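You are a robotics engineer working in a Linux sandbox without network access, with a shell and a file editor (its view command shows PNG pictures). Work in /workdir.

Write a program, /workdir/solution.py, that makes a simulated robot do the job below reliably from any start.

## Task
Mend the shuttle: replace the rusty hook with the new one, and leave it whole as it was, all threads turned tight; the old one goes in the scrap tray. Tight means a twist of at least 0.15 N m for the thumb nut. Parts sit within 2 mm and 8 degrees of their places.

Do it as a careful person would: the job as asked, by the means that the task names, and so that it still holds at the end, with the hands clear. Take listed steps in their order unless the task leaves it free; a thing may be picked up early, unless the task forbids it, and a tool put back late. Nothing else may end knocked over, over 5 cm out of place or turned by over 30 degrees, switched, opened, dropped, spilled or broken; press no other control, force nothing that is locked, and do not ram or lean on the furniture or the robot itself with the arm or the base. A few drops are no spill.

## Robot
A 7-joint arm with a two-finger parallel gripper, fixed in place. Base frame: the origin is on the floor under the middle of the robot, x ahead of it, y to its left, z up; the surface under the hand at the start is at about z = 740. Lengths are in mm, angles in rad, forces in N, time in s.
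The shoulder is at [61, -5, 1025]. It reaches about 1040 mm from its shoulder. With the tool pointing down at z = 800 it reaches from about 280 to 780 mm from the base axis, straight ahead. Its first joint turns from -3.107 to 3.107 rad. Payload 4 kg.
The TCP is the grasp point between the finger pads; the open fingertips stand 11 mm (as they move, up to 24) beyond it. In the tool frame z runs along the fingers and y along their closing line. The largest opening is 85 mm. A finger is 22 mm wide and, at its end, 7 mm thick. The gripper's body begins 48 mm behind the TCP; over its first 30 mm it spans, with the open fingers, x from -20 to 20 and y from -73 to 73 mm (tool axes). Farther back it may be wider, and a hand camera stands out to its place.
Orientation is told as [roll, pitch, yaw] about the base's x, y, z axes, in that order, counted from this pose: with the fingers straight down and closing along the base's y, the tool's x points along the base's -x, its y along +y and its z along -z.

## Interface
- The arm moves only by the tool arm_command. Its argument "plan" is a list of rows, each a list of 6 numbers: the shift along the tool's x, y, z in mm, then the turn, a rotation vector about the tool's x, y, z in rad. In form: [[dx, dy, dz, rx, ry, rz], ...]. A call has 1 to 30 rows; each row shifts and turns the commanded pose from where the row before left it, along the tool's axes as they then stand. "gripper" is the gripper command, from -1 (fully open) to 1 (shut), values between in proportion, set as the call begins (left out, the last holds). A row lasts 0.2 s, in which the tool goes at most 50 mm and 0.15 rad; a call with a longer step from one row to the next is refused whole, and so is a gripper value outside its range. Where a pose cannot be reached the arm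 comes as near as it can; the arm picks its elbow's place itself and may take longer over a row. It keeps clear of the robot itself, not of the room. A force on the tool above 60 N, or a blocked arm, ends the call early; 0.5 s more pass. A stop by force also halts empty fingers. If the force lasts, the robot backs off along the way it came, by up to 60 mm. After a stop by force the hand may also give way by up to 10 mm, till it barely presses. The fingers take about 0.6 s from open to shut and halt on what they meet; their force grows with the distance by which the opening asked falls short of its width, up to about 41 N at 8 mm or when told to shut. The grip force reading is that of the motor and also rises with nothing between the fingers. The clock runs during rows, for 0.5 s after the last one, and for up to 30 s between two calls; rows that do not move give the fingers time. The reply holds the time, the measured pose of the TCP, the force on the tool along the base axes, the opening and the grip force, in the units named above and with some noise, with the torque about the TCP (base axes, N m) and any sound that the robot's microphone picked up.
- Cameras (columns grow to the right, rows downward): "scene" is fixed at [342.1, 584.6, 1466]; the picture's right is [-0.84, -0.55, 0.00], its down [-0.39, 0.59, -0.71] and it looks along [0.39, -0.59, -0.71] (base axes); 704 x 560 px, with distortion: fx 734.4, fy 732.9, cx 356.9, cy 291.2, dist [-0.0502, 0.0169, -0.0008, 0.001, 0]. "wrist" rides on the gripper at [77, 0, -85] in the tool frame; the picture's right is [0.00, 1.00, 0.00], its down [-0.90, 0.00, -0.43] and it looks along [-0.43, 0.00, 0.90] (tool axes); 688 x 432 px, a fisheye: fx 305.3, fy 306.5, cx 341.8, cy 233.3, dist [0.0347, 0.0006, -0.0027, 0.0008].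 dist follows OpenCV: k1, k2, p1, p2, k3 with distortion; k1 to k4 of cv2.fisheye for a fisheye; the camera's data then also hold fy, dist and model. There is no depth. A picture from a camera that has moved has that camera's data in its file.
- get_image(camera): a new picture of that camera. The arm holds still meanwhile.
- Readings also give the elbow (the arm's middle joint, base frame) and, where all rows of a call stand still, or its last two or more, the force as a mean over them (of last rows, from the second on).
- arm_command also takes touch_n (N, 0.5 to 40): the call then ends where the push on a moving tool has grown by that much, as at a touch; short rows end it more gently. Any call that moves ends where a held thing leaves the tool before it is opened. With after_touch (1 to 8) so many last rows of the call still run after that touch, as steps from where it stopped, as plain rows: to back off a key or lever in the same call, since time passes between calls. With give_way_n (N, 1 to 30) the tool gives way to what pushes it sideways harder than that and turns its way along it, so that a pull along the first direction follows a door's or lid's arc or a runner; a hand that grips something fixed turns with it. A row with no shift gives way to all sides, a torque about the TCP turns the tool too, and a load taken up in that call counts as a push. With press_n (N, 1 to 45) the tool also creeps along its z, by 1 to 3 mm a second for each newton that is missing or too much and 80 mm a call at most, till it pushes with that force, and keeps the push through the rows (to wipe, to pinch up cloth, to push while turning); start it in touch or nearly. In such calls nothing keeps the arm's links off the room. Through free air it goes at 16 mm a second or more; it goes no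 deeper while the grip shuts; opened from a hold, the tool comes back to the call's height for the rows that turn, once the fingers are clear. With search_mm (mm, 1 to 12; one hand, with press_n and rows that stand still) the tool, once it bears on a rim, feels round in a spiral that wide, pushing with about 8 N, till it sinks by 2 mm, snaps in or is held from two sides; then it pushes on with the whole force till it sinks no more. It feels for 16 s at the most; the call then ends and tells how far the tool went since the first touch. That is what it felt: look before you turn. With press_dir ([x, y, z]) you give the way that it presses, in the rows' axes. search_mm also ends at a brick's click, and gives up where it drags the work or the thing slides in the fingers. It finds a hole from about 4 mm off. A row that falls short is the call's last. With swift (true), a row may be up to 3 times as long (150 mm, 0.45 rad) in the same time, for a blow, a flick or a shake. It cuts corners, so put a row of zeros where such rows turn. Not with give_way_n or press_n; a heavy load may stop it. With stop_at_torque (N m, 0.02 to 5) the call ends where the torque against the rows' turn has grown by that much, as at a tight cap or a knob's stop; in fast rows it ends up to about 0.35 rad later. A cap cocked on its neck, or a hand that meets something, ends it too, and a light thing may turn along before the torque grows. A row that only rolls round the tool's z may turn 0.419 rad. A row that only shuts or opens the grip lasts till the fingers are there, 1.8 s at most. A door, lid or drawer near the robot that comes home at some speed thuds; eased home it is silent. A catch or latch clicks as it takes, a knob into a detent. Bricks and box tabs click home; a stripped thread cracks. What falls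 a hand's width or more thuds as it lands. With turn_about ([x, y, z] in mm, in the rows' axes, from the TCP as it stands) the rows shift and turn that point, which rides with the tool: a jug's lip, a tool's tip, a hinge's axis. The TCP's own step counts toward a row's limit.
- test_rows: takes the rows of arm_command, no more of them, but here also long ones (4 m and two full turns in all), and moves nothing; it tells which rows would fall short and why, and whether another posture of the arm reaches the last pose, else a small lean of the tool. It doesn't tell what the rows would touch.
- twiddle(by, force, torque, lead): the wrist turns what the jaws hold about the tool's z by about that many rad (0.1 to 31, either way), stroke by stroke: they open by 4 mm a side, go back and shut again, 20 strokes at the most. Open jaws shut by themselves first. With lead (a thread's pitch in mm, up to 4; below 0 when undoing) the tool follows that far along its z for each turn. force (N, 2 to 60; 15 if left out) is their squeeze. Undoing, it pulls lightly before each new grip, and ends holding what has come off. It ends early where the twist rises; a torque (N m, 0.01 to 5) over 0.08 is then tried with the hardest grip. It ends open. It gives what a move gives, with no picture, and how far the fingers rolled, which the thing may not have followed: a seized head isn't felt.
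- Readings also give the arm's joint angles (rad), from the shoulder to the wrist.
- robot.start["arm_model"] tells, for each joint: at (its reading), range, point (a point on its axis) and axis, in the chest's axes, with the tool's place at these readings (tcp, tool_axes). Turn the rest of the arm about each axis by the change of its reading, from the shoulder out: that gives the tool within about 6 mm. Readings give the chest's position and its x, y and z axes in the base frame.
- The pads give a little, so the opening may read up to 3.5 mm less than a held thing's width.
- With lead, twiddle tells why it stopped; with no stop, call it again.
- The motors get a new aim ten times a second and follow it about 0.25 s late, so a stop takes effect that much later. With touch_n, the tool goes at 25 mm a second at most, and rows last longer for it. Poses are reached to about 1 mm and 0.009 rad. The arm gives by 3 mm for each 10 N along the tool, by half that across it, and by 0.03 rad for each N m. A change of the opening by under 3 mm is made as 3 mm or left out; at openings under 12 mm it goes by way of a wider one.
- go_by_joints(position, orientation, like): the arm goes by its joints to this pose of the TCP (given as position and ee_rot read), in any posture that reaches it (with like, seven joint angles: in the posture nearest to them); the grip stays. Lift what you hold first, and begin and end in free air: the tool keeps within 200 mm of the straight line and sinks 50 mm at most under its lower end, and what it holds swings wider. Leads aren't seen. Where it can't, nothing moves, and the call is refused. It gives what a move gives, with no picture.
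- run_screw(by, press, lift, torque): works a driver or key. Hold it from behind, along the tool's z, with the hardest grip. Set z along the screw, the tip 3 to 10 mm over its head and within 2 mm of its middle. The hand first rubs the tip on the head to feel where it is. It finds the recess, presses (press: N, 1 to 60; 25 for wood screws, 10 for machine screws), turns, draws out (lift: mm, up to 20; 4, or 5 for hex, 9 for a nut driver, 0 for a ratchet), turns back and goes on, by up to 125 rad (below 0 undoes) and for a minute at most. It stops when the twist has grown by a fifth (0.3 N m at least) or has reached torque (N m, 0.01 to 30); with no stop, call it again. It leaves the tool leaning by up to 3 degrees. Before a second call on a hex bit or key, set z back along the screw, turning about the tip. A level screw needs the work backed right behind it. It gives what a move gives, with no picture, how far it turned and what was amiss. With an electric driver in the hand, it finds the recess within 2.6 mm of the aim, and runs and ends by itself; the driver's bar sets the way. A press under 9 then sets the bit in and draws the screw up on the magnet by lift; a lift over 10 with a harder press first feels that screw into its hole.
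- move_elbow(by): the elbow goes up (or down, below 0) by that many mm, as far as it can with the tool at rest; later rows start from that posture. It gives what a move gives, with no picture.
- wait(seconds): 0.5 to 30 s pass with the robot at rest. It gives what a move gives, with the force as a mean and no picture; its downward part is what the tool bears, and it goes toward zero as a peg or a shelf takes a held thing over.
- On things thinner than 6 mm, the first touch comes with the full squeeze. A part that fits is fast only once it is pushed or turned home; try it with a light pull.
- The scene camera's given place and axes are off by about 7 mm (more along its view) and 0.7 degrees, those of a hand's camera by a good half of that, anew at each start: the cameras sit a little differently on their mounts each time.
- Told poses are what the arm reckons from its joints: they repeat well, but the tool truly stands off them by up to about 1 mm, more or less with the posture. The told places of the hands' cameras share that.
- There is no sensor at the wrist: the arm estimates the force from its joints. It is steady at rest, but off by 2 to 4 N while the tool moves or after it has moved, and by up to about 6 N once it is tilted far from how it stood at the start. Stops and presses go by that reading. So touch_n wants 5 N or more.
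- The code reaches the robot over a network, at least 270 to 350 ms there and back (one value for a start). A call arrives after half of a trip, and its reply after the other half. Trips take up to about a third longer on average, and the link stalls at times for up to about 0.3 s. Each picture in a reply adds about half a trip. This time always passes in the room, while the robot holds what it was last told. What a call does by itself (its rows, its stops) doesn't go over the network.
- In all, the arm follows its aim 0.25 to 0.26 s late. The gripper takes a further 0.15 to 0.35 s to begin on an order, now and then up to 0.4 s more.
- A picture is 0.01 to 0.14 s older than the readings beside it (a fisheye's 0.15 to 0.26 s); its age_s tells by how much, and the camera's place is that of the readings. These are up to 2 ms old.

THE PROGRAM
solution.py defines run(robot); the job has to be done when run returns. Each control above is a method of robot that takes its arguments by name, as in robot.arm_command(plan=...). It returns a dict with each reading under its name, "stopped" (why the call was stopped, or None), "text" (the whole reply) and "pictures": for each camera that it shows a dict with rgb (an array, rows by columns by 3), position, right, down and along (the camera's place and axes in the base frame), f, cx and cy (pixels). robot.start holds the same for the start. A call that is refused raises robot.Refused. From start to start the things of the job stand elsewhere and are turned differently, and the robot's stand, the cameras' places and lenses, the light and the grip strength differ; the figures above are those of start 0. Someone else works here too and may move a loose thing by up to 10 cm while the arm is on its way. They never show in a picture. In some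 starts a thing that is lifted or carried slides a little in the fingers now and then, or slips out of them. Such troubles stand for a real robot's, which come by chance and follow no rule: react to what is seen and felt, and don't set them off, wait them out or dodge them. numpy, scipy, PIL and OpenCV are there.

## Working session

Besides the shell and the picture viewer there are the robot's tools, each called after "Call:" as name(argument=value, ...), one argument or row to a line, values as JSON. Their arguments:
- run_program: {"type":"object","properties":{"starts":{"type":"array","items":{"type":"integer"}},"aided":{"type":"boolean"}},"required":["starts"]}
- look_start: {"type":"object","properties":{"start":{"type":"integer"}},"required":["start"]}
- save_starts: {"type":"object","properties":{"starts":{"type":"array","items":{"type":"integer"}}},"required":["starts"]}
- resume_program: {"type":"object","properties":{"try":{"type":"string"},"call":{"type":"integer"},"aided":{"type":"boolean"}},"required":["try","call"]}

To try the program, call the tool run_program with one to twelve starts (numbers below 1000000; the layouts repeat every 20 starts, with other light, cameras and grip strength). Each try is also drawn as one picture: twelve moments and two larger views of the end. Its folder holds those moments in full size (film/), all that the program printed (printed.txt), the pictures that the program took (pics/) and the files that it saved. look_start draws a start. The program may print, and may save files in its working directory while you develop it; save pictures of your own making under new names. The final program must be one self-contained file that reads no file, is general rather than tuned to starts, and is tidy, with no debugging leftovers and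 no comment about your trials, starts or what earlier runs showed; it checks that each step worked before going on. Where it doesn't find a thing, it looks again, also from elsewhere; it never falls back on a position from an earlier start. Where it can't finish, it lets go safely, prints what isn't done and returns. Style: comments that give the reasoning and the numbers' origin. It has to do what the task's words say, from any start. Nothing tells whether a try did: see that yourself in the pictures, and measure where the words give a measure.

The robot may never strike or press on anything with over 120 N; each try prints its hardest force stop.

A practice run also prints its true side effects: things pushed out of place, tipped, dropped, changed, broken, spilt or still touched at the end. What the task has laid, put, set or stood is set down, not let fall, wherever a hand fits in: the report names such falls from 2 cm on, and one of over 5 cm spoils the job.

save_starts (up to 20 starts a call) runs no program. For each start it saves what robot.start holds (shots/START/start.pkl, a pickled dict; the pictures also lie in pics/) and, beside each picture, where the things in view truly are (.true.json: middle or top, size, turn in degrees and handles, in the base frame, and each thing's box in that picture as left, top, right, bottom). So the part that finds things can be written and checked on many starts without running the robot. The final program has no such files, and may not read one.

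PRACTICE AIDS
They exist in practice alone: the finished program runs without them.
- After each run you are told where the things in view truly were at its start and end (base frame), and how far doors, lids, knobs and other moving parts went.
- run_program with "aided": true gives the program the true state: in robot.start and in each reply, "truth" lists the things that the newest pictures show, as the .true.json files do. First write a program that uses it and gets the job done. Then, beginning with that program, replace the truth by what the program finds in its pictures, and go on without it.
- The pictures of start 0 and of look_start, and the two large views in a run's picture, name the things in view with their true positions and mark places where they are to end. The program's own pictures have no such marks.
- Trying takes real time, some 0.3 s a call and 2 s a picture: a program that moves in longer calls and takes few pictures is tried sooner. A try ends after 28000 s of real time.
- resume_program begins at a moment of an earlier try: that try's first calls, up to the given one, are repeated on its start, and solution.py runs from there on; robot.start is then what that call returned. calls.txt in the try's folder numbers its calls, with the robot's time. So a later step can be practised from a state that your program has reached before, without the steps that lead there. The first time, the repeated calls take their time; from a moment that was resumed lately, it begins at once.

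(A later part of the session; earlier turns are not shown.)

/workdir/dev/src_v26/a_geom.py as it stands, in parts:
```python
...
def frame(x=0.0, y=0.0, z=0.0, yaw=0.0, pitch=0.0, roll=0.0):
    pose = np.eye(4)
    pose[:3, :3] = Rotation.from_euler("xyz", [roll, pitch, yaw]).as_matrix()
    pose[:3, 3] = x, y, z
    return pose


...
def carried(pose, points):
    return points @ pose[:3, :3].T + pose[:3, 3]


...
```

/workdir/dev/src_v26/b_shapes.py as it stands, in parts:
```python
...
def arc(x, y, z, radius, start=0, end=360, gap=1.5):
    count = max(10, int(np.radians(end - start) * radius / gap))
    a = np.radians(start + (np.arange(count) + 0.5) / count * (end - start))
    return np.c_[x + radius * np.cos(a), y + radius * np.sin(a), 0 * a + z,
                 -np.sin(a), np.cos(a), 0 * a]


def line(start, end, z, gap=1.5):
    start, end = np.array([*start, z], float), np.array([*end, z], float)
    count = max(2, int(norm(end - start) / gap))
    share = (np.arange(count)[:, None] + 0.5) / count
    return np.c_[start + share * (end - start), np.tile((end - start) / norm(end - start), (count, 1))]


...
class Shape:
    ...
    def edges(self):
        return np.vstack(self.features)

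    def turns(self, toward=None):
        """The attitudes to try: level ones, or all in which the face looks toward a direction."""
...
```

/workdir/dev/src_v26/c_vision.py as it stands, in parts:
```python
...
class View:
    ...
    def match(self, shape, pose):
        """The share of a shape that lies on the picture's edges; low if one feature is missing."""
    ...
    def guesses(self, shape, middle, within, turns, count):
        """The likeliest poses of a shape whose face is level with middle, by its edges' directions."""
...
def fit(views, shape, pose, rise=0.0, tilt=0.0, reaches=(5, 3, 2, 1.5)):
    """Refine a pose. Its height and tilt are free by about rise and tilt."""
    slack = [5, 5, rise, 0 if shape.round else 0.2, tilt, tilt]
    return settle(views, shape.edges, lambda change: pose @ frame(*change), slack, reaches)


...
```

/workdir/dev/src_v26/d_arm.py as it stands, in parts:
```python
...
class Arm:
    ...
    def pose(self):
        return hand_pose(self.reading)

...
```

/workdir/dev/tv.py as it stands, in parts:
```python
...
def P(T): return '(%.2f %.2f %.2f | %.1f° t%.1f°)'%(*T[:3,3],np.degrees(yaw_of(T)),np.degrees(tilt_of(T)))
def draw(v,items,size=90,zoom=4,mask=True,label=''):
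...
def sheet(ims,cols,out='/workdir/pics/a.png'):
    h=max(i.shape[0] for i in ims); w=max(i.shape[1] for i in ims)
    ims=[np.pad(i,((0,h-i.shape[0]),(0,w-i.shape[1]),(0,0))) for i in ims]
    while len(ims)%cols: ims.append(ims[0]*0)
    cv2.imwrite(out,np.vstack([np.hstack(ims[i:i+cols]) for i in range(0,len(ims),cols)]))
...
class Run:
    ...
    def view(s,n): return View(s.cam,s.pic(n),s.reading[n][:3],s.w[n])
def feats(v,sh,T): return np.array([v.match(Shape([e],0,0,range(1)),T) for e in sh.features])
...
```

```bash
cd /workdir; grep -n -E "look_round|sightings|truth \{'|> find|< find" runs/027_start75/log.txt | cut -c1-260 | head -150
```

```text
5:        truth {'new hook': ([654.0, -195.0, 770.0], -90.0, 0), 'race cover': ([658.0, -45.0, 792.0], -90.0, 0), 'bobbin holder': ([665.0, -45.0, 793.0], -90.0, 0), 'thumb nut': ([658.0, 5.0, 797.0], -90.0, 0), 'thumb nut2': ([658.0, -95.0, 797.0], -90.0, 0),
6:  < find_race() = (659.55 -45.76 754.22 0.3°) 
107:   > look_round(bobbin holder, (633.07 6.83 752.32 -0.4°))
111:        truth {'shuttle bobbin': ([658.0, -45.0, 791.0], -90.0, 0), 'bobbin holder': ([534.0, 16.0, 750.0], -139.0, 90)}
130:    sightings view38 HOLDER [('0.19', '(653.51 -57.32 772.14 -110.5° t32.9)'), ('0.17', '(694.24 -40.75 756.98 101.1° t55.1)')]
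131:    sightings view38 HOLDER_UNDERSIDE [('0.33', '(659.16 6.63 796.94 -55.9° t145.4)'), ('0.28', '(657.53 -44.44 791.72 5.7° t154.5)')]
132:    sightings view40 HOLDER [('0.18', '(657.84 5.06 789.36 -22.7° t1.3)'), ('0.18', '(608.21 -64.15 775.66 113.7° t85.8)')]
133:    sightings view40 HOLDER_UNDERSIDE [('0.17', '(659.29 -16.16 781.23 -136.9° t128.1)'), ('0.14', '(549.31 35.18 763.90 -84.2° t122.8)')]
134:    sightings view42 HOLDER [('0.17', '(649.20 -40.03 763.26 -94.6° t20.9)'), ('0.16', '(611.38 -92.17 733.72 -20.0° t81.5)')]
135:    sightings view42 HOLDER_UNDERSIDE [('0.24', '(638.86 -69.07 768.98 144.0° t89.7)'), ('0.23', '(638.91 -68.74 769.14 144.5° t89.6)')]
136:    sightings view44 HOLDER [('0.22', '(669.62 -45.13 792.81 -84.9° t76.3)'), ('0.18', '(653.84 -33.46 766.98 -29.4° t33.4)')]
137:    sightings view44 HOLDER_UNDERSIDE [('0.24', '(658.81 -43.95 795.36 6.1° t174.1)'), ('0.14', '(653.45 11.58 794.24 -39.7° t161.7)')]
138:    sightings view46 HOLDER [('0.16', '(663.59 -38.29 800.59 -25.3° t80.2)'), ('0.15', '(662.04 -85.82 779.41 33.6° t23.4)')]
139:    sightings view46 HOLDER_UNDERSIDE [('0.29', '(658.11 -41.46 788.89 -7.2° t138.1)'), ('0.14', '(661.81 -29.58 773.53 -27.1° t116.0)')]
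140:    sightings view48 HOLDER [('0.28', '(731.56 -30.99 734.76 27.4° t77.7)'), ('0.13', '(705.88 -40.97 760.44 92.6° t20.9)')]
141:    sightings view48 HOLDER_UNDERSIDE [('0.22', '(677.97 -41.57 776.13 102.4° t89.5)'), ('0.20', '(730.42 -31.58 726.33 -3.7° t111.0)')]
142:    sightings view50 HOLDER [('0.29', '(661.12 -46.95 793.83 89.1° t114.6)'), ('0.26', '(677.97 -60.44 791.62 -115.5° t112.0)')]
143:    sightings view50 HOLDER_UNDERSIDE [('0.45', '(676.94 -59.88 778.79 -141.1° t72.5)'), ('0.45', '(677.01 -59.85 778.69 -141.4° t72.4)')]
144:   < look_round(bobbin holder, (633.07 6.83 752.32 -0.4°)) = True pose (676.94 -59.88 778.79 -141.1° t72.5) in race (19.02 -15.71 26.47 -141.0° t72.5)
155:   > look_round(bobbin holder, (676.94 -59.88 778.79 -141.1°))
178:    sightings view59 HOLDER [('0.19', '(656.26 -44.02 781.82 96.1° t49.9)'), ('0.19', '(642.12 -38.61 771.14 -80.6° t42.2)')]
179:    sightings view59 HOLDER_UNDERSIDE [('0.28', '(658.29 -95.79 797.43 48.7° t143.6)'), ('0.23', '(654.21 -43.46 786.44 7.4° t174.8)')]
180:    sightings view61 HOLDER [('0.18', '(657.49 -94.62 789.62 -50.0° t1.4)'), ('0.16', '(652.69 -59.82 782.34 -101.2° t67.9)')]
181:    sightings view61 HOLDER_UNDERSIDE [('0.16', '(659.52 -92.56 787.77 52.7° t160.7)'), ('0.10', '(655.19 -119.53 785.37 157.8° t78.9)')]
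182:    sightings view63 HOLDER [('0.31', '(588.80 -65.64 722.05 -47.3° t94.5)'), ('0.23', '(621.35 -62.22 760.00 -102.6° t97.0)')]
183:    sightings view63 HOLDER_UNDERSIDE [('0.15', '(628.72 -71.44 728.32 -91.4° t150.7)'), ('0.09', '(623.71 -124.08 768.69 161.6° t165.2)')]
184:    sightings view65 HOLDER [('0.23', '(597.05 -5.35 745.21 -120.3° t87.3)'), ('0.23', '(639.90 -30.59 777.21 -1.9° t66.4)')]
185:    sightings view65 HOLDER_UNDERSIDE [('0.32', '(609.17 -14.22 747.66 57.1° t92.8)'), ('0.22', '(652.36 -41.25 790.32 -4.2° t177.5)')]
186:    sightings view67 HOLDER [('0.27', '(615.82 -44.59 801.96 -128.0° t99.6)'), ('0.20', '(653.69 -10.83 780.48 5.3° t101.9)')]
187:    sightings view67 HOLDER_UNDERSIDE [('0.36', '(656.55 -87.03 793.40 120.0° t109.1)'), ('0.25', '(660.72 -56.00 805.85 168.2° t74.4)')]
188:    sightings view69 HOLDER [('0.28', '(666.20 -39.45 784.16 157.9° t102.8)'), ('0.21', '(609.77 -21.97 750.76 95.9° t32.5)')]
189:    sightings view69 HOLDER_UNDERSIDE [('0.19', '(696.11 -34.38 774.65 -82.9° t137.5)'), ('0.16', '(702.79 -29.24 767.10 -99.5° t113.2)')]
190:    sightings view71 HOLDER [('0.18', '(678.47 -47.00 780.13 -102.8° t14.8)'), ('0.16', '(681.10 -56.57 779.16 -121.3° t84.1)')]
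191:    sightings view71 HOLDER_UNDERSIDE [('0.17', '(673.94 -110.58 782.03 57.8° t91.7)'), ('0.17', '(699.24 -1.10 750.97 -86.7° t132.5)')]
192:   < look_round(bobbin holder, (676.94 -59.88 778.79 -141.1°)) = False pose (676.94 -59.88 778.79 -141.1°) in race (19.02 -15.71 26.47 -141.0°)
193:   > find(bobbin holder)
306:   < find(bobbin holder) = False pose (676.94 -59.88 778.79 -141.1°) in race (19.02 -15.71 26.47 -141.0°)
307:   > look_round(bobbin holder, (657.92 -44.16 752.32 -0.0°))
330:    sightings view122 HOLDER [('0.31', '(535.30 29.99 746.12 -143.6° t84.0)'), ('0.22', '(650.51 -40.59 785.89 106.4° t58.9)')]
331:    sightings view122 HOLDER_UNDERSIDE [('0.23', '(659.16 -44.47 792.97 -2.8° t150.4)'), ('0.22', '(659.61 7.05 796.35 -58.6° t143.4)')]
332:    sightings view124 HOLDER [('0.24', '(657.02 -46.13 785.94 -112.9° t42.3)'), ('0.17', '(657.73 -14.02 789.34 -167.9° t71.7)')]
333:    sightings view124 HOLDER_UNDERSIDE [('0.37', '(656.65 6.95 797.26 -117.9° t147.2)'), ('0.24', '(656.74 -10.22 781.66 -126.8° t122.9)')]
334:    sightings view126 HOLDER [('0.26', '(593.74 -74.32 719.12 -41.3° t94.3)'), ('0.15', '(649.79 -39.57 758.71 -104.4° t19.1)')]
335:    sightings view126 HOLDER_UNDERSIDE [('0.16', '(635.54 -57.43 771.40 -7.1° t173.0)'), ('0.14', '(619.25 -66.72 753.19 5.2° t165.3)')]
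336:    sightings view128 HOLDER [('0.22', '(631.52 -28.94 778.86 60.1° t90.9)'), ('0.16', '(639.43 -32.90 774.55 -16.1° t58.9)')]
337:    sightings view128 HOLDER_UNDERSIDE [('0.24', '(651.20 -40.41 784.50 -8.7° t142.8)'), ('0.21', '(654.55 -41.73 792.35 -4.6° t171.5)')]
338:    sightings view130 HOLDER [('0.19', '(553.06 0.04 777.64 -151.3° t100.6)'), ('0.18', '(657.35 -10.57 776.76 -1.3° t94.4)')]
339:    sightings view130 HOLDER_UNDERSIDE [('0.27', '(655.66 -56.76 808.65 -0.1° t80.9)'), ('0.26', '(615.66 -27.24 767.35 69.2° t101.1)')]
340:    sightings view132 HOLDER [('0.19', '(669.90 -28.69 774.51 -70.6° t98.6)'), ('0.15', '(694.71 -22.60 765.02 -40.3° t83.9)')]
341:    sightings view132 HOLDER_UNDERSIDE [('0.21', '(616.98 -10.85 758.39 -88.5° t164.8)'), ('0.17', '(635.11 -12.91 722.86 143.2° t128.5)')]
342:    sightings view134 HOLDER [('0.22', '(605.22 -32.47 761.41 92.8° t34.0)'), ('0.21', '(700.09 -43.83 787.11 93.8° t92.2)')]
343:    sightings view134 HOLDER_UNDERSIDE [('0.23', '(702.33 -6.51 755.43 -94.6° t114.0)'), ('0.14', '(650.67 -44.92 784.99 8.4° t156.8)')]
344:   < look_round(bobbin holder, (657.92 -44.16 752.32 -0.0°)) = False pose (676.94 -59.88 778.79 -141.1°) in race (19.02 -15.71 26.47 -141.0°)
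345:   > look_round(bobbin holder, (767.92 -44.20 752.32 -0.0°))
368:    sightings view137 HOLDER [('0.27', '(692.88 16.18 759.53 135.3° t79.3)'), ('0.27', '(692.86 16.18 759.42 135.6° t79.2)')]
369:    sightings view137 HOLDER_UNDERSIDE [('0.17', '(696.50 20.06 765.28 -83.3° t171.0)'), ('0.16', '(699.92 24.47 754.65 -125.0° t129.4)')]
370:    sightings view139 HOLDER [('0.33', '(661.81 -180.10 772.69 77.5° t119.2)'), ('0.20', '(661.25 -177.94 773.94 61.8° t108.3)')]
371:    sightings view139 HOLDER_UNDERSIDE [('0.31', '(695.27 -12.90 797.73 129.4° t87.4)'), ('0.26', '(669.86 -166.91 767.89 -82.5° t164.6)')]
372:    sightings view141 HOLDER [('0.25', '(694.81 -103.16 761.48 93.2° t92.1)'), ('0.23', '(694.67 -111.05 763.26 96.4° t94.9)')]
373:    sightings view141 HOLDER_UNDERSIDE [('0.29', '(714.27 -96.66 768.60 102.0° t82.3)'), ('0.28', '(715.06 -95.16 769.74 104.6° t82.0)')]
374:    sightings view143 HOLDER [('0.25', '(696.13 23.17 762.85 -102.4° t99.9)'), ('0.24', '(693.45 16.10 760.33 160.8° t76.5)')]
375:    sightings view143 HOLDER_UNDERSIDE [('0.30', '(705.74 -63.53 755.00 102.8° t80.2)'), ('0.25', '(736.10 -10.93 796.93 -116.2° t72.9)')]
376:    sightings view145 HOLDER [('0.19', '(685.90 -49.16 781.36 -101.6° t27.8)'), ('0.12', '(668.04 -85.91 753.41 48.2° t13.3)')]
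377:    sightings view145 HOLDER_UNDERSIDE [('0.36', '(671.58 -89.51 774.01 56.6° t89.6)'), ('0.35', '(676.60 -80.80 778.11 72.1° t96.7)')]
378:    sightings view147 HOLDER [('0.17', '(685.49 -35.24 752.88 115.1° t20.9)'), ('0.15', '(693.46 -20.64 771.78 114.2° t79.0)')]
379:    sightings view147 HOLDER_UNDERSIDE [('0.20', '(666.35 -49.16 777.79 139.0° t137.9)'), ('0.20', '(679.65 -51.31 772.91 -162.1° t116.4)')]
380:    sightings view149 HOLDER [('0.27', '(699.71 -60.13 777.79 73.6° t90.2)'), ('0.23', '(683.91 -69.82 783.11 -157.2° t91.6)')]
381:    sightings view149 HOLDER_UNDERSIDE [('0.23', '(665.36 3.02 778.33 -72.1° t128.2)'), ('0.16', '(681.97 -41.76 783.92 145.0° t131.9)')]
382:   < look_round(bobbin holder, (767.92 -44.20 752.32 -0.0°)) = False pose (676.94 -59.88 778.79 -141.1°) in race (19.02 -15.71 26.47 -141.0°)
383:   > look_round(bobbin holder, (657.86 -214.16 752.32 -0.0°))
406:    sightings view152 HOLDER [('0.19', '(653.33 -192.89 758.23 -46.2° t26.2)'), ('0.18', '(651.96 -190.95 766.98 -118.5° t54.4)')]
407:    sightings view152 HOLDER_UNDERSIDE [('0.17', '(648.29 -198.67 773.36 -97.3° t134.9)'), ('0.15', '(662.08 -202.38 755.98 106.5° t127.2)')]
408:    sightings view154 HOLDER [('0.17', '(653.79 -195.57 760.24 -64.5° t63.5)'), ('0.13', '(666.58 -181.34 745.34 -69.8° t40.0)')]
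409:    sightings view154 HOLDER_UNDERSIDE [('0.18', '(648.03 -193.76 765.05 -83.3° t173.7)'), ('0.17', '(648.17 -193.33 764.83 -82.5° t170.5)')]
410:    sightings view156 HOLDER [('0.26', '(749.61 -316.99 751.08 -148.4° t95.0)'), ('0.23', '(632.21 -198.78 769.70 -71.1° t104.8)')]
411:    sightings view156 HOLDER_UNDERSIDE [('0.20', '(751.53 -243.57 749.10 -168.7° t144.6)'), ('0.19', '(656.13 -206.10 759.58 126.4° t134.6)')]
412:    sightings view158 HOLDER [('0.25', '(692.68 -103.33 756.19 33.8° t87.0)'), ('0.18', '(657.56 -199.22 777.75 -32.2° t102.6)')]
413:    sightings view158 HOLDER_UNDERSIDE [('0.14', '(616.98 -109.78 753.74 64.3° t150.6)'), ('0.12', '(656.69 -178.79 755.76 -150.0° t115.1)')]
414:    sightings view160 HOLDER [('0.12', '(648.57 -193.62 752.34 -0.8° t2.2)'), ('0.12', '(652.58 -209.22 749.52 99.5° t23.1)')]
415:    sightings view160 HOLDER_UNDERSIDE [('0.12', '(659.59 -204.98 755.71 73.5° t135.6)'), ('0.12', '(649.57 -199.11 772.92 110.7° t150.1)')]
416:    sightings view162 HOLDER [('0.22', '(731.96 -311.55 753.63 -146.7° t85.3)'), ('0.22', '(732.16 -311.56 753.60 -145.7° t85.2)')]
417:    sightings view162 HOLDER_UNDERSIDE [('0.20', '(726.38 -238.79 760.77 16.7° t120.6)'), ('0.09', '(647.96 -193.66 764.88 27.7° t171.7)')]
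418:    sightings view164 HOLDER [('0.26', '(759.41 -315.37 753.15 -4.7° t97.4)'), ('0.17', '(744.56 -301.31 736.53 -78.6° t29.5)')]
419:    sightings view164 HOLDER_UNDERSIDE [('0.24', '(729.92 -299.26 757.09 -7.9° t151.6)'), ('0.20', '(738.86 -243.50 752.99 -10.8° t132.8)')]
420:   < look_round(bobbin holder, (657.86 -214.16 752.32 -0.0°)) = False pose (676.94 -59.88 778.79 -141.1°) in race (19.02 -15.71 26.47 -141.0°)
421:   > look_round(bobbin holder, (767.86 -214.20 752.32 -0.0°))
444:    sightings view167 HOLDER [('0.28', '(693.63 -100.53 759.39 -126.8° t96.9)'), ('0.24', '(725.79 -315.93 753.65 -131.7° t96.2)')]
445:    sightings view167 HOLDER_UNDERSIDE [('0.25', '(755.94 -294.26 768.03 -153.9° t137.5)'), ('0.24', '(756.02 -294.29 767.97 -154.0° t136.8)')]
446:    sightings view169 HOLDER [('0.33', '(652.75 -191.53 767.37 81.4° t99.9)'), ('0.15', '(652.49 -195.31 768.20 122.4° t73.5)')]
447:    sightings view169 HOLDER_UNDERSIDE [('0.16', '(665.52 -193.00 759.06 156.4° t155.3)'), ('0.15', '(663.90 -193.26 766.66 155.5° t153.2)')]
448:    sightings view171 HOLDER [('0.31', '(729.95 -250.74 757.01 -25.1° t91.0)'), ('0.24', '(755.57 -309.93 763.69 -145.4° t87.7)')]
449:    sightings view171 HOLDER_UNDERSIDE [('0.28', '(746.59 -241.82 752.79 166.1° t79.8)'), ('0.23', '(755.77 -292.14 764.17 -163.7° t156.1)')]
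450:    sightings view173 HOLDER [('0.20', '(726.45 -313.34 754.00 155.2° t89.6)'), ('0.15', '(750.70 -285.88 755.43 167.9° t32.0)')]
451:    sightings view173 HOLDER_UNDERSIDE [('0.23', '(754.14 -293.05 767.13 -154.1° t149.8)'), ('0.22', '(751.00 -301.25 764.20 167.2° t144.1)')]
452:    sightings view175 HOLDER [('0.25', '(657.43 -198.15 775.80 -62.4° t108.2)'), ('0.23', '(651.49 -199.05 760.42 63.9° t88.6)')]
453:    sightings view175 HOLDER_UNDERSIDE [('0.23', '(699.90 -107.64 768.43 71.7° t150.4)'), ('0.22', '(661.04 -189.78 760.04 -156.6° t148.2)')]
454:    sightings view177 HOLDER [('0.30', '(693.14 -102.55 758.24 127.8° t109.0)'), ('0.12', '(743.70 -288.47 732.39 19.5° t58.9)')]
455:    sightings view177 HOLDER_UNDERSIDE [('0.17', '(739.10 -299.26 738.89 -19.9° t126.8)'), ('0.17', '(739.23 -299.21 738.37 -21.3° t128.7)')]
456:    sightings view179 HOLDER [('0.28', '(750.14 -312.90 758.67 -98.5° t105.4)'), ('0.27', '(749.49 -250.84 756.25 151.0° t89.0)')]
457:    sightings view179 HOLDER_UNDERSIDE [('0.19', '(725.51 -292.37 764.84 -22.7° t156.9)'), ('0.17', '(724.50 -232.47 764.95 -14.7° t149.7)')]
458:   < look_round(bobbin holder, (767.86 -214.20 752.32 -0.0°)) = False pose (676.94 -59.88 778.79 -141.1°) in race (19.02 -15.71 26.47 -141.0°)
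459:   > look_round(bobbin holder, (657.99 125.84 752.32 -0.0°))
482:    sightings view182 HOLDER [('0.26', '(543.08 17.09 728.11 -122.6° t30.4)'), ('0.23', '(540.90 12.26 732.60 -111.1° t45.1)')]
483:    sightings view182 HOLDER_UNDERSIDE [('0.38', '(539.30 22.09 742.35 -142.2° t138.4)'), ('0.24', '(556.00 34.34 761.54 -145.7° t134.3)')]
484:    sightings view184 HOLDER [('0.20', '(629.58 139.76 761.94 28.4° t41.5)'), ('0.20', '(640.19 226.17 807.71 39.5° t57.7)')]
485:    sightings view184 HOLDER_UNDERSIDE [('0.21', '(623.99 218.27 764.65 -113.1° t151.7)'), ('0.21', '(624.23 41.38 767.79 -32.9° t171.8)')]
486:    sightings view186 HOLDER [('0.22', '(539.18 12.58 723.81 -114.1° t43.6)'), ('0.15', '(631.01 140.50 763.89 62.6° t40.1)')]
487:    sightings view186 HOLDER_UNDERSIDE [('0.26', '(688.12 133.77 773.37 170.9° t92.3)'), ('0.23', '(536.41 19.17 743.08 -149.4° t125.5)')]
488:    sightings view188 HOLDER [('0.15', '(702.76 139.39 735.62 -176.6° t18.6)'), ('0.14', '(605.25 147.82 767.54 69.2° t97.1)')]
489:    sightings view188 HOLDER_UNDERSIDE [('0.22', '(621.58 142.81 769.65 97.3° t165.2)'), ('0.16', '(627.19 213.46 775.25 -138.3° t148.2)')]
490:    sightings view190 HOLDER [('0.16', '(627.53 225.41 757.98 -131.1° t5.8)'), ('0.15', '(634.09 143.70 776.95 -47.6° t61.0)')]
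491:    sightings view190 HOLDER_UNDERSIDE [('0.24', '(628.93 223.40 773.20 -111.1° t175.7)'), ('0.14', '(618.76 225.85 764.46 95.0° t86.2)')]
492:    sightings view192 HOLDER [('0.32', '(630.20 138.07 767.48 125.9° t88.9)'), ('0.19', '(689.84 141.94 764.35 90.6° t44.9)')]
493:    sightings view192 HOLDER_UNDERSIDE [('0.36', '(707.60 143.50 759.44 100.4° t79.3)'), ('0.32', '(702.33 144.68 764.98 107.8° t77.0)')]
494:    sightings view194 HOLDER [('0.24', '(697.24 11.54 757.35 -137.6° t85.5)'), ('0.22', '(623.67 20.76 764.24 -134.4° t93.4)')]
495:    sightings view194 HOLDER_UNDERSIDE [('0.35', '(706.81 227.20 760.16 -81.5° t81.8)'), ('0.26', '(631.26 134.20 774.20 16.2° t90.8)')]
496:   < look_round(bobbin holder, (657.99 125.84 752.32 -0.0°)) = False pose (676.94 -59.88 778.79 -141.1°) in race (19.02 -15.71 26.47 -141.0°)
497:   > look_round(bobbin holder, (487.92 -44.09 752.32 -0.0°))
520:    sightings view197 HOLDER [('0.25', '(545.84 19.96 745.15 -121.1° t46.1)'), ('0.22', '(547.40 18.41 759.74 -133.9° t68.7)')]
521:    sightings view197 HOLDER_UNDERSIDE [('0.30', '(535.53 21.91 756.68 -142.7° t137.0)'), ('0.28', '(532.70 13.65 767.33 -151.3° t133.9)')]
522:    sightings view199 HOLDER [('0.12', '(524.51 16.44 754.40 -169.8° t49.1)'), ('0.12', '(543.22 26.87 750.02 -75.5° t70.6)')]
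523:    sightings view199 HOLDER_UNDERSIDE [('0.34', '(536.08 22.40 756.94 -140.0° t139.9)'), ('0.14', '(532.61 22.36 759.17 4.7° t108.2)')]
524:    sightings view201 HOLDER [('0.17', '(540.69 17.14 743.07 -110.0° t38.7)'), ('0.15', '(515.32 21.41 742.28 80.0° t76.6)')]
525:    sightings view201 HOLDER_UNDERSIDE [('0.28', '(540.15 27.48 744.08 -130.6° t147.6)'), ('0.19', '(541.48 27.86 744.22 -138.3° t155.6)')]
526:    sightings view203 HOLDER []
527:    sightings view203 HOLDER_UNDERSIDE [('0.30', '(536.53 22.23 758.56 -125.3° t167.1)'), ('0.27', '(545.87 12.87 755.03 -128.5° t104.4)')]
528:    sightings view205 HOLDER [('0.24', '(526.60 2.48 766.61 -126.5° t110.7)'), ('0.21', '(528.60 2.84 769.76 -134.9° t105.1)')]
529:    sightings view205 HOLDER_UNDERSIDE [('0.22', '(529.05 0.29 764.10 151.1° t108.8)'), ('0.20', '(529.28 0.46 764.02 149.8° t106.3)')]
530:    sightings view207 HOLDER [('0.28', '(542.21 16.70 747.27 125.1° t104.6)'), ('0.17', '(529.38 25.59 754.94 -116.7° t53.7)')]
531:    sightings view207 HOLDER_UNDERSIDE [('0.31', '(525.74 15.47 750.48 -19.9° t77.1)'), ('0.26', '(545.27 22.33 750.64 -148.9° t159.7)')]
532:    sightings view209 HOLDER [('0.27', '(546.08 19.88 747.66 -118.8° t51.9)'), ('0.23', '(543.44 -3.88 745.73 38.7° t97.5)')]
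533:    sightings view209 HOLDER_UNDERSIDE [('0.33', '(538.29 21.74 754.53 -137.9° t126.2)'), ('0.32', '(519.57 11.65 776.08 -69.4° t87.0)')]
534:   < look_round(bobbin holder, (487.92 -44.09 752.32 -0.0°)) = False pose (676.94 -59.88 778.79 -141.1°) in race (19.02 -15.71 26.47 -141.0°)
540:   > look_round(bobbin holder, (676.94 -59.88 778.79 -141.1°))
563:    sightings view213 HOLDER [('0.19', '(686.96 -31.33 769.05 91.5° t44.5)'), ('0.16', '(690.51 -37.86 779.56 -97.5° t50.0)')]
564:    sightings view213 HOLDER_UNDERSIDE [('0.23', '(658.21 -95.73 797.33 44.4° t144.0)'), ('0.17', '(656.85 9.51 795.18 -35.1° t154.4)')]
565:    sightings view215 HOLDER [('0.21', '(653.46 -57.71 781.09 -104.8° t58.1)'), ('0.15', '(657.83 5.49 789.01 -148.4° t3.6)')]
566:    sightings view215 HOLDER_UNDERSIDE [('0.20', '(660.32 -68.29 807.42 55.4° t167.2)'), ('0.11', '(651.59 -148.32 765.56 167.4° t87.5)')]
567:    sightings view217 HOLDER [('0.17', '(653.36 -68.23 757.18 -138.3° t61.6)'), ('0.16', '(627.78 -53.10 769.12 -124.3° t97.9)')]
568:    sightings view217 HOLDER_UNDERSIDE [('0.12', '(628.11 -71.76 728.54 -80.4° t157.7)'), ('0.08', '(645.14 -104.76 772.81 47.1° t167.9)')]
569:    sightings view219 HOLDER [('0.19', '(640.94 -31.42 776.73 9.9° t61.7)'), ('0.16', '(614.50 -17.51 742.37 -83.2° t11.9)')]
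570:    sightings view219 HOLDER_UNDERSIDE [('0.32', '(674.88 -92.57 780.03 61.9° t86.9)'), ('0.25', '(652.12 -40.99 790.60 -4.3° t178.1)')]
571:    sightings view221 HOLDER [('0.27', '(615.66 -43.90 801.74 -129.9° t102.3)'), ('0.21', '(653.59 -12.38 781.85 7.2° t101.3)')]
572:    sightings view221 HOLDER_UNDERSIDE [('0.34', '(656.65 -87.46 794.07 121.7° t109.6)'), ('0.24', '(657.51 -54.73 804.01 169.7° t75.3)')]
573:    sightings view223 HOLDER [('0.27', '(666.06 -39.66 784.82 159.3° t103.4)'), ('0.20', '(612.73 -17.43 743.36 94.3° t29.4)')]
574:    sightings view223 HOLDER_UNDERSIDE [('0.27', '(626.70 -18.84 741.03 115.9° t99.2)'), ('0.23', '(696.03 -36.52 776.88 -84.5° t130.9)')]
575:    sightings view225 HOLDER [('0.20', '(606.69 -27.83 758.02 -91.5° t28.4)'), ('0.20', '(656.92 -44.45 781.45 86.6° t9.5)')]
576:    sightings view225 HOLDER_UNDERSIDE [('0.17', '(662.33 -46.76 789.20 52.4° t94.0)'), ('0.16', '(674.94 -110.01 781.98 55.6° t91.4)')]
577:   < look_round(bobbin holder, (676.94 -59.88 778.79 -141.1°)) = False pose (676.94 -59.88 778.79 -141.1°) in race (19.02 -15.71 26.47 -141.0°)
578:   > find(bobbin holder)
```

```bash
cd /workdir; cat > dev/t12.py <<'E'
exec(open('/workdir/dev/tv.py').read())
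r=Run('027_start75')
print(len(r.calls), len(glob.glob(r.R+'/pics/*_wrist.png')))
T=frame(535.3,29.99,746.12,np.radians(-143.6))
ims=[]
for n in (122,197,199,201,203,205,207,209):
    v=r.view(n)
    print(n, r.files[n][-14:], P(v.hand), r.reading[n])
    ims.append(draw(v,[(Shape([arc(0,0,0,0.1)],0,0,range(1)),frame(534,16,750))],size=100,zoom=3.5,label=str(n)))
sheet(ims,4)
E
python3 dev/t12.py
```

```text
219 220
122 /152_wrist.png (623.60 -44.30 852.30 | -0.2° t0.7°) [623.6 -44.3 852.3  -0.2]
197 /235_wrist.png (452.20 -43.80 852.10 | -0.0° t0.4°) [452.2 -43.8 852.1  -0.1]
199 /237_wrist.png (412.30 101.70 852.20 | -0.0° t0.4°) [412.3 101.7 852.2  -0.1]
201 /239_wrist.png (532.50 28.30 851.50 | -0.0° t0.0°) [532.5  28.3 851.5  -0.1]
203 /241_wrist.png (532.30 -115.30 851.30 | -0.0° t0.7°) [ 532.3 -115.3  851.3    0. ]
205 /243_wrist.png (412.80 -188.60 851.20 | -0.0° t0.4°) [ 412.8 -188.6  851.2   -0.1]
207 /245_wrist.png (359.60 -38.70 852.10 | -86.0° t0.5°) [359.6 -38.7 852.1 -86.1]
209 /247_wrist.png (360.10 -48.40 852.20 | 85.9° t0.4°) [360.1 -48.4 852.2  85.9]
```

View /workdir/pics/a.png

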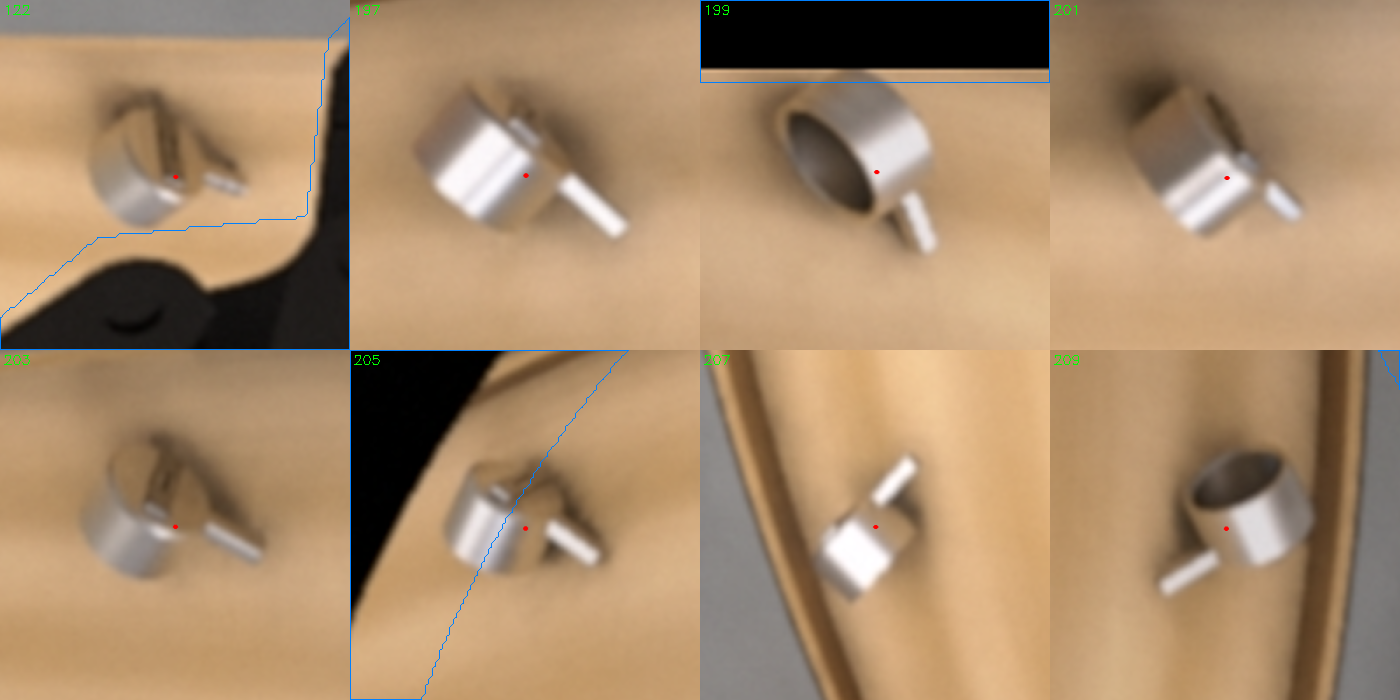

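```bash
cd /workdir; grep -o -E "'bobbin holder': \(\[[^]]*\], [-0-9.]+, ([4-9][0-9]|1[0-4][0-9])\)" runs/*/log.txt | sort -u | head -60; echo; grep -o -E "'(thumb nut2?|shuttle bobbin)': \(\[[^]]*\], [-0-9.]+, ([7-9][0-9]|10[0-9])\)" runs/*/log.txt | sort -u | head -40
```

```text
runs/022_start58/log.txt:'bobbin holder': ([603.0, 150.0, 763.0], -129.0, 90)
runs/025_start68/log.txt:'bobbin holder': ([626.0, 225.0, 800.0], -90.0, 88)
runs/027_start75/log.txt:'bobbin holder': ([534.0, 16.0, 750.0], -139.0, 90)
runs/027_start77/log.txt:'bobbin holder': ([485.0, 217.0, 799.0], -124.0, 92)
runs/027_start77/log.txt:'bobbin holder': ([551.0, -226.0, 801.0], 1.0, 88)
runs/027_start77/log.txt:'bobbin holder': ([634.0, 217.0, 799.0], -124.0, 94)
runs/027_start77/log.txt:'bobbin holder': ([699.0, 177.0, 763.0], -126.0, 90)
runs/027_start82/log.txt:'bobbin holder': ([573.0, 274.0, 801.0], -88.0, 88)

runs/018_start45/log.txt:'thumb nut2': ([628.0, -59.0, 765.0], -103.0, 90)
runs/018_start49/log.txt:'shuttle bobbin': ([282.0, -371.0, 750.0], -121.0, 90)
runs/018_start51/log.txt:'thumb nut': ([664.0, 93.0, 765.0], 180.0, 90)
runs/021_start57/log.txt:'thumb nut': ([379.0, 229.0, 785.0], 56.0, 100)
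runs/021_start57/log.txt:'thumb nut': ([379.0, 230.0, 785.0], 56.0, 100)
runs/021_start57/log.txt:'thumb nut': ([381.0, 230.0, 785.0], 56.0, 100)
runs/021_start57/log.txt:'thumb nut': ([447.0, 230.0, 785.0], 56.0, 100)
runs/021_start57/log.txt:'thumb nut': ([448.0, 230.0, 785.0], 56.0, 100)
runs/021_start57/log.txt:'thumb nut': ([449.0, 230.0, 784.0], 56.0, 100)
runs/021_start57/log.txt:'thumb nut': ([531.0, 200.0, 798.0], 56.0, 100)
runs/021_start57/log.txt:'thumb nut': ([532.0, 201.0, 798.0], 56.0, 100)
runs/021_start57/log.txt:'thumb nut': ([532.0, 201.0, 798.0], 56.0, 101)
runs/021_start57/log.txt:'thumb nut': ([533.0, 200.0, 797.0], 56.0, 100)
runs/022_start58/log.txt:'thumb nut2': ([540.0, -264.0, 798.0], 76.0, 101)
runs/022_start58/log.txt:'thumb nut2': ([600.0, -261.0, 765.0], 91.0, 90)
runs/022_start59/log.txt:'thumb nut2': ([494.0, -138.0, 798.0], 118.0, 100)
runs/022_start59/log.txt:'thumb nut2': ([537.0, -264.0, 797.0], -100.0, 101)
runs/022_start59/log.txt:'thumb nut2': ([599.0, -262.0, 765.0], -88.0, 90)
runs/027_start74/log.txt:'thumb nut2': ([500.0, -118.0, 797.0], 177.0, 88)
runs/027_start74/log.txt:'thumb nut2': ([502.0, -53.0, 765.0], 180.0, 90)
runs/027_start79/log.txt:'thumb nut2': ([395.0, 2.0, 752.0], -140.0, 90)
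runs/027_start79/log.txt:'thumb nut2': ([440.0, -45.0, 786.0], -142.0, 88)
```

```bash
cd /workdir; grep -n -E "look_round|EXP|> find|< find|stand_up|Trouble" runs/027_start77/log.txt | cut -c1-220 | head -70; grep -c "view w" runs/027_start77/log.txt; ls runs/027_start77/pics | grep -c wrist.png
```

```text
6:  < find_race() = (609.93 57.38 767.17 -0.3°) 
104:EXP drop bobbin holder at [-26.67  54.57   0.  ]
105:   ! lay_aside() Trouble('test drop of bobbin holder')
106:  ! take_off(bobbin holder) Trouble('test drop of bobbin holder')
110:   > look_round(bobbin holder, (581.44 109.73 752.72 -0.2°))
137:   < look_round(bobbin holder, (581.44 109.73 752.72 -0.2°)) = True pose (530.20 109.32 768.57 164.0° t178.5) in race (-77.91 54.16 15.85 164.0° t178.5)
138:   > stand_up(bobbin holder, [])
168:   < stand_up(bobbin holder, []) = True 
171:   > look_round(bobbin holder, (698.10 175.17 752.72 0.0°))
208:   < look_round(bobbin holder, (698.10 175.17 752.72 0.0°)) = True pose (615.82 105.74 772.85 -37.9° t80.4) in race (7.72 50.57 20.13 -37.9° t80.4)
209:   > stand_up(bobbin holder, [(538.68 111.32 772.94 14.8° t27.5)])
217:   < stand_up(bobbin holder, [(538.68 111.32 772.94 14.8° t27.5)]) = False 
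220:   > look_round(bobbin holder, (615.82 105.74 772.85 -37.9°))
257:   < look_round(bobbin holder, (615.82 105.74 772.85 -37.9°)) = False pose (615.82 105.74 772.85 -37.9°) in race (7.72 50.57 20.13 -37.9°)
258:   > find(bobbin holder)
395:   < find(bobbin holder) = False pose (615.82 105.74 772.85 -37.9°) in race (7.72 50.57 20.13 -37.9°)
396:   > look_round(bobbin holder, (608.11 55.16 752.72 0.0°))
433:   < look_round(bobbin holder, (608.11 55.16 752.72 0.0°)) = False pose (615.82 105.74 772.85 -37.9°) in race (7.72 50.57 20.13 -37.9°)
434:   > look_round(bobbin holder, (718.11 55.17 752.72 0.0°))
471:   < look_round(bobbin holder, (718.11 55.17 752.72 0.0°)) = True pose (622.96 9.10 776.19 50.0° t86.9) in race (14.86 -46.06 23.47 50.0° t86.9)
472:   > stand_up(bobbin holder, [(538.68 111.32 772.94 14.8° t27.5) (608.18 89.16 793.98 -134.9° t32.1)])
477:   < stand_up(bobbin holder, [(538.68 111.32 772.94 14.8° t27.5) (608.18 89.16 793.98 -134.9° t32.1)]) = False 
480:   > look_round(bobbin holder, (622.96 9.10 776.19 50.0°))
517:   < look_round(bobbin holder, (622.96 9.10 776.19 50.0°)) = False pose (622.96 9.10 776.19 50.0°) in race (14.86 -46.06 23.47 50.0°)
518:   > find(bobbin holder)
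665:   < find(bobbin holder) = False pose (622.96 9.10 776.19 50.0°) in race (14.86 -46.06 23.47 50.0°)
666:   > look_round(bobbin holder, (608.11 55.16 752.72 0.0°))
703:   < look_round(bobbin holder, (608.11 55.16 752.72 0.0°)) = False pose (622.96 9.10 776.19 50.0°) in race (14.86 -46.06 23.47 50.0°)
704:   > look_round(bobbin holder, (718.11 55.17 752.72 0.0°))
741:   < look_round(bobbin holder, (718.11 55.17 752.72 0.0°)) = True pose (625.26 12.92 776.90 63.1° t91.7) in race (17.15 -42.25 24.18 63.1° t91.7)
742:   > stand_up(bobbin holder, [(538.68 111.32 772.94 14.8° t27.5) (608.18 89.16 793.98 -134.9° t32.1) (612.96 24.53 796.11 141.5° t32.0)])
747:   < stand_up(bobbin holder, [(538.68 111.32 772.94 14.8° t27.5) (608.18 89.16 793.98 -134.9° t32.1) (612.96 24.53 796.11 141.5° t32.0)]) = False 
750:   > look_round(bobbin holder, (625.26 12.92 776.90 63.1°))
787:   < look_round(bobbin holder, (625.26 12.92 776.90 63.1°)) = False pose (625.26 12.92 776.90 63.1°) in race (17.15 -42.25 24.18 63.1°)
788:   > find(bobbin holder)
928:   < find(bobbin holder) = False pose (625.26 12.92 776.90 63.1°) in race (17.15 -42.25 24.18 63.1°)
929:   > look_round(bobbin holder, (608.11 55.16 752.72 0.0°))
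966:   < look_round(bobbin holder, (608.11 55.16 752.72 0.0°)) = False pose (625.26 12.92 776.90 63.1°) in race (17.15 -42.25 24.18 63.1°)
967:   > look_round(bobbin holder, (718.11 55.17 752.72 0.0°))
1004:   < look_round(bobbin holder, (718.11 55.17 752.72 0.0°)) = False pose (625.26 12.92 776.90 63.1°) in race (17.15 -42.25 24.18 63.1°)
1005:   > look_round(bobbin holder, (608.11 -114.84 752.72 0.0°))
1042:   < look_round(bobbin holder, (608.11 -114.84 752.72 0.0°)) = False pose (625.26 12.92 776.90 63.1°) in race (17.15 -42.25 24.18 63.1°)
1043:   > look_round(bobbin holder, (718.11 -114.83 752.72 0.0°))
1080:   < look_round(bobbin holder, (718.11 -114.83 752.72 0.0°)) = False pose (625.26 12.92 776.90 63.1°) in race (17.15 -42.25 24.18 63.1°)
1081:   > look_round(bobbin holder, (438.11 55.16 752.72 0.0°))
1118:   < look_round(bobbin holder, (438.11 55.16 752.72 0.0°)) = False pose (625.26 12.92 776.90 63.1°) in race (17.15 -42.25 24.18 63.1°)
1119:   > look_round(bobbin holder, (608.10 225.16 752.72 0.0°))
1156:   < look_round(bobbin holder, (608.10 225.16 752.72 0.0°)) = True pose (688.76 177.29 766.26 49.4° t81.7) in race (80.65 122.12 13.54 49.4° t81.7)
1157:   > stand_up(bobbin holder, [(538.68 111.32 772.94 14.8° t27.5) (608.18 89.16 793.98 -134.9° t32.1) (612.96 24.53 796.11 141.5° t32.0) (612.63 26.57 795.68 153.6° t32.0)])
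1194:   < stand_up(bobbin holder, [(538.68 111.32 772.94 14.8° t27.5) (608.18 89.16 793.98 -134.9° t32.1) (612.96 24.53 796.11 141.5° t32.0) (612.63 26.57 795.68 153.6° t32.0)]) = True 
1197:   > look_round(bobbin holder, (603.11 -214.84 752.72 0.0°))
1222:   < look_round(bobbin holder, (603.11 -214.84 752.72 0.0°)) = True pose (603.72 -214.19 752.48 7.5° t0.9) in race (-4.40 -269.35 -0.24 7.5° t0.9)
1246:   ! lay_aside() Trouble('the bobbin holder slipped from the fingers')
1247:  ! take_off(bobbin holder) Trouble('the bobbin holder slipped from the fingers')
1252:   > look_round(bobbin holder, (594.60 -161.28 752.72 5.7°))
1277:   < look_round(bobbin holder, (594.60 -161.28 752.72 5.7°)) = True pose (609.85 -146.22 768.40 -33.8° t176.7) in race (1.74 -201.39 15.68 -33.8° t176.7)
1278:   > stand_up(bobbin holder, [])
1301:   < stand_up(bobbin holder, []) = True 
1304:   > look_round(bobbin holder, (550.11 -149.84 752.72 90.0°))
1329:   < look_round(bobbin holder, (550.11 -149.84 752.72 90.0°)) = True pose (552.30 -179.20 752.58 93.7° t1.5) in race (-55.81 -234.36 -0.14 93.7° t1.5)
1586:   ! lay_aside() Trouble('the race cover slipped from the fingers')
1587:  ! take_off(race cover) Trouble('the race cover slipped from the fingers')
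1595:   > look_round(race cover, (607.61 55.03 784.72 -0.4°))
1620:   < look_round(race cover, (607.61 55.03 784.72 -0.4°)) = True pose (608.11 54.66 784.63 -0.4°) in race (0.01 -0.50 31.91 -0.4°)
1645:EXP drop race cover at [-37.76  -0.41   0.  ]
1646:   ! lay_aside() Trouble('test drop of race cover')
1647:  ! take_off(race cover) Trouble('test drop of race cover')
1651:   > look_round(race cover, (570.34 54.75 752.72 -0.1°))
1675:   < look_round(race cover, (570.34 54.75 752.72 -0.1°)) = True pose (550.93 56.08 762.97 1.2° t20.9) in race (-57.18 0.92 10.25 1.2° t20.9)
1676:   > stand_up(race cover, [])
271
272
```

```bash
cd /workdir; cat > dev/t12.py <<'E'
exec(open('/workdir/dev/tv.py').read())
def moved(pose, edges): return np.c_[carried(pose, edges[:, :3]), edges[:, 3:] @ pose[:3, :3].T]
def flank(s, dip=25, span=65, thick=3.0):
    rest = frame(-6.8, 0, 12.35) @ frame(roll=s*np.radians(90-dip), pitch=0) @ frame(pitch=np.pi/2)
    up = np.degrees(np.arctan2(rest[2,1], rest[2,0]))
    y = 2.1*np.sign(rest[2,1])
    rims = np.vstack([arc(0,0,z,12.35,up-span,up+span) for z in (0,13.6)])
    arm = np.vstack([line((13.5,y),(25,y),z,1) for z in (13.6-thick,13.6)])
    sh = Shape([moved(rest,rims), moved(rest,arm)], 20, (8,25), range(0,360,10)); sh.rest=rest
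    return sh
if __name__=='__main__':
  for R,ns,c in (('027_start75',(122,197,199,201,203,205,207,209),(534,16,750)),('027_start77',(72,74,76,78,80,82,84),(699,177,763))):
    r=Run(R); vs=[r.view(n) for n in ns]
    ground=r.race[2,3]-(13 if c[2]<755 else 0)
    out=[]
    for s in (1,-1):
        sh=flank(s)
        for v in vs:
            for g in v.guesses(sh,np.array([c[0],c[1],ground+sh.face]),40,sh.turns(),2):
                p=fit(vs,sh,g,rise=1,tilt=0.05)
                out.append((np.mean([w.match(sh,p) for w in vs]),s,p,sh))
    out.sort(key=lambda x:-x[0])
    for m,s,p,sh in out[:6]: print('%.2f'%m,s,P(p),P(p@sh.rest),ground)
    m,s,p,sh=out[0]
    print([feats(v,sh,p) for v in vs])
    sheet([draw(v,[(sh,p)],size=80,zoom=4.4,label=str(n)) for n,v in zip(ns,vs)],4,'/workdir/pics/%s.png'%('a' if '75' in R else 'b'))
E
python3 dev/t12.py
```

```text
0.65 -1 (538.66 21.42 739.18 | -49.2° t1.9°) (533.87 26.77 751.31 | -138.4° t88.2°) 739.3197217336865
0.65 -1 (538.59 21.54 739.13 | -49.0° t1.6°) (533.83 26.82 751.30 | -138.3° t88.6°) 739.3197217336865
0.65 -1 (538.61 21.55 739.13 | -49.1° t1.5°) (533.87 26.84 751.30 | -138.4° t88.6°) 739.3197217336865
0.65 -1 (538.60 21.56 739.10 | -49.0° t1.5°) (533.86 26.84 751.28 | -138.4° t88.6°) 739.3197217336865
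0.65 -1 (538.54 21.46 739.08 | -49.0° t1.6°) (533.80 26.78 751.24 | -138.3° t88.5°) 739.3197217336865
0.43 1 (546.27 12.70 739.29 | 125.9° t4.6°) (550.55 6.27 751.08 | -146.3° t85.6°) 739.3197217336865
[array([0.69, 0.42]), array([0.48, 0.84]), array([0.63, 0.75]), array([0.44, 0.63]), array([0.63, 0.88]), array([0.  , 0.83]), array([0.47, 0.84]), array([0.69, 0.88])]
0.49 1 (694.19 173.16 752.62 | -36.1° t0.7°) (688.72 177.02 765.03 | 54.2° t90.5°) 752.7197217336865
0.47 1 (693.98 173.12 752.49 | -35.6° t1.2°) (688.71 177.08 764.95 | 54.8° t91.0°) 752.7197217336865
0.47 1 (693.88 173.01 752.66 | -35.4° t1.9°) (688.69 177.15 765.10 | 55.0° t90.8°) 752.7197217336865
0.47 1 (693.54 172.92 752.59 | -35.2° t2.9°) (688.55 177.12 765.09 | 55.5° t91.4°) 752.7197217336865
0.43 1 (693.04 171.67 752.27 | -38.5° t4.6°) (688.48 176.53 764.70 | 52.0° t91.0°) 752.7197217336865
0.38 -1 (705.05 166.99 752.19 | 149.9° t3.8°) (711.56 163.09 764.07 | 61.6° t86.3°) 752.7197217336865
[array([0.42, 0.64]), array([0.89, 0.65]), array([0.46, 0.87]), array([0.39, 0.74]), array([0.33, 0.47]), array([0.69, 0.  ]), array([0.76, 0.4 ])]
```

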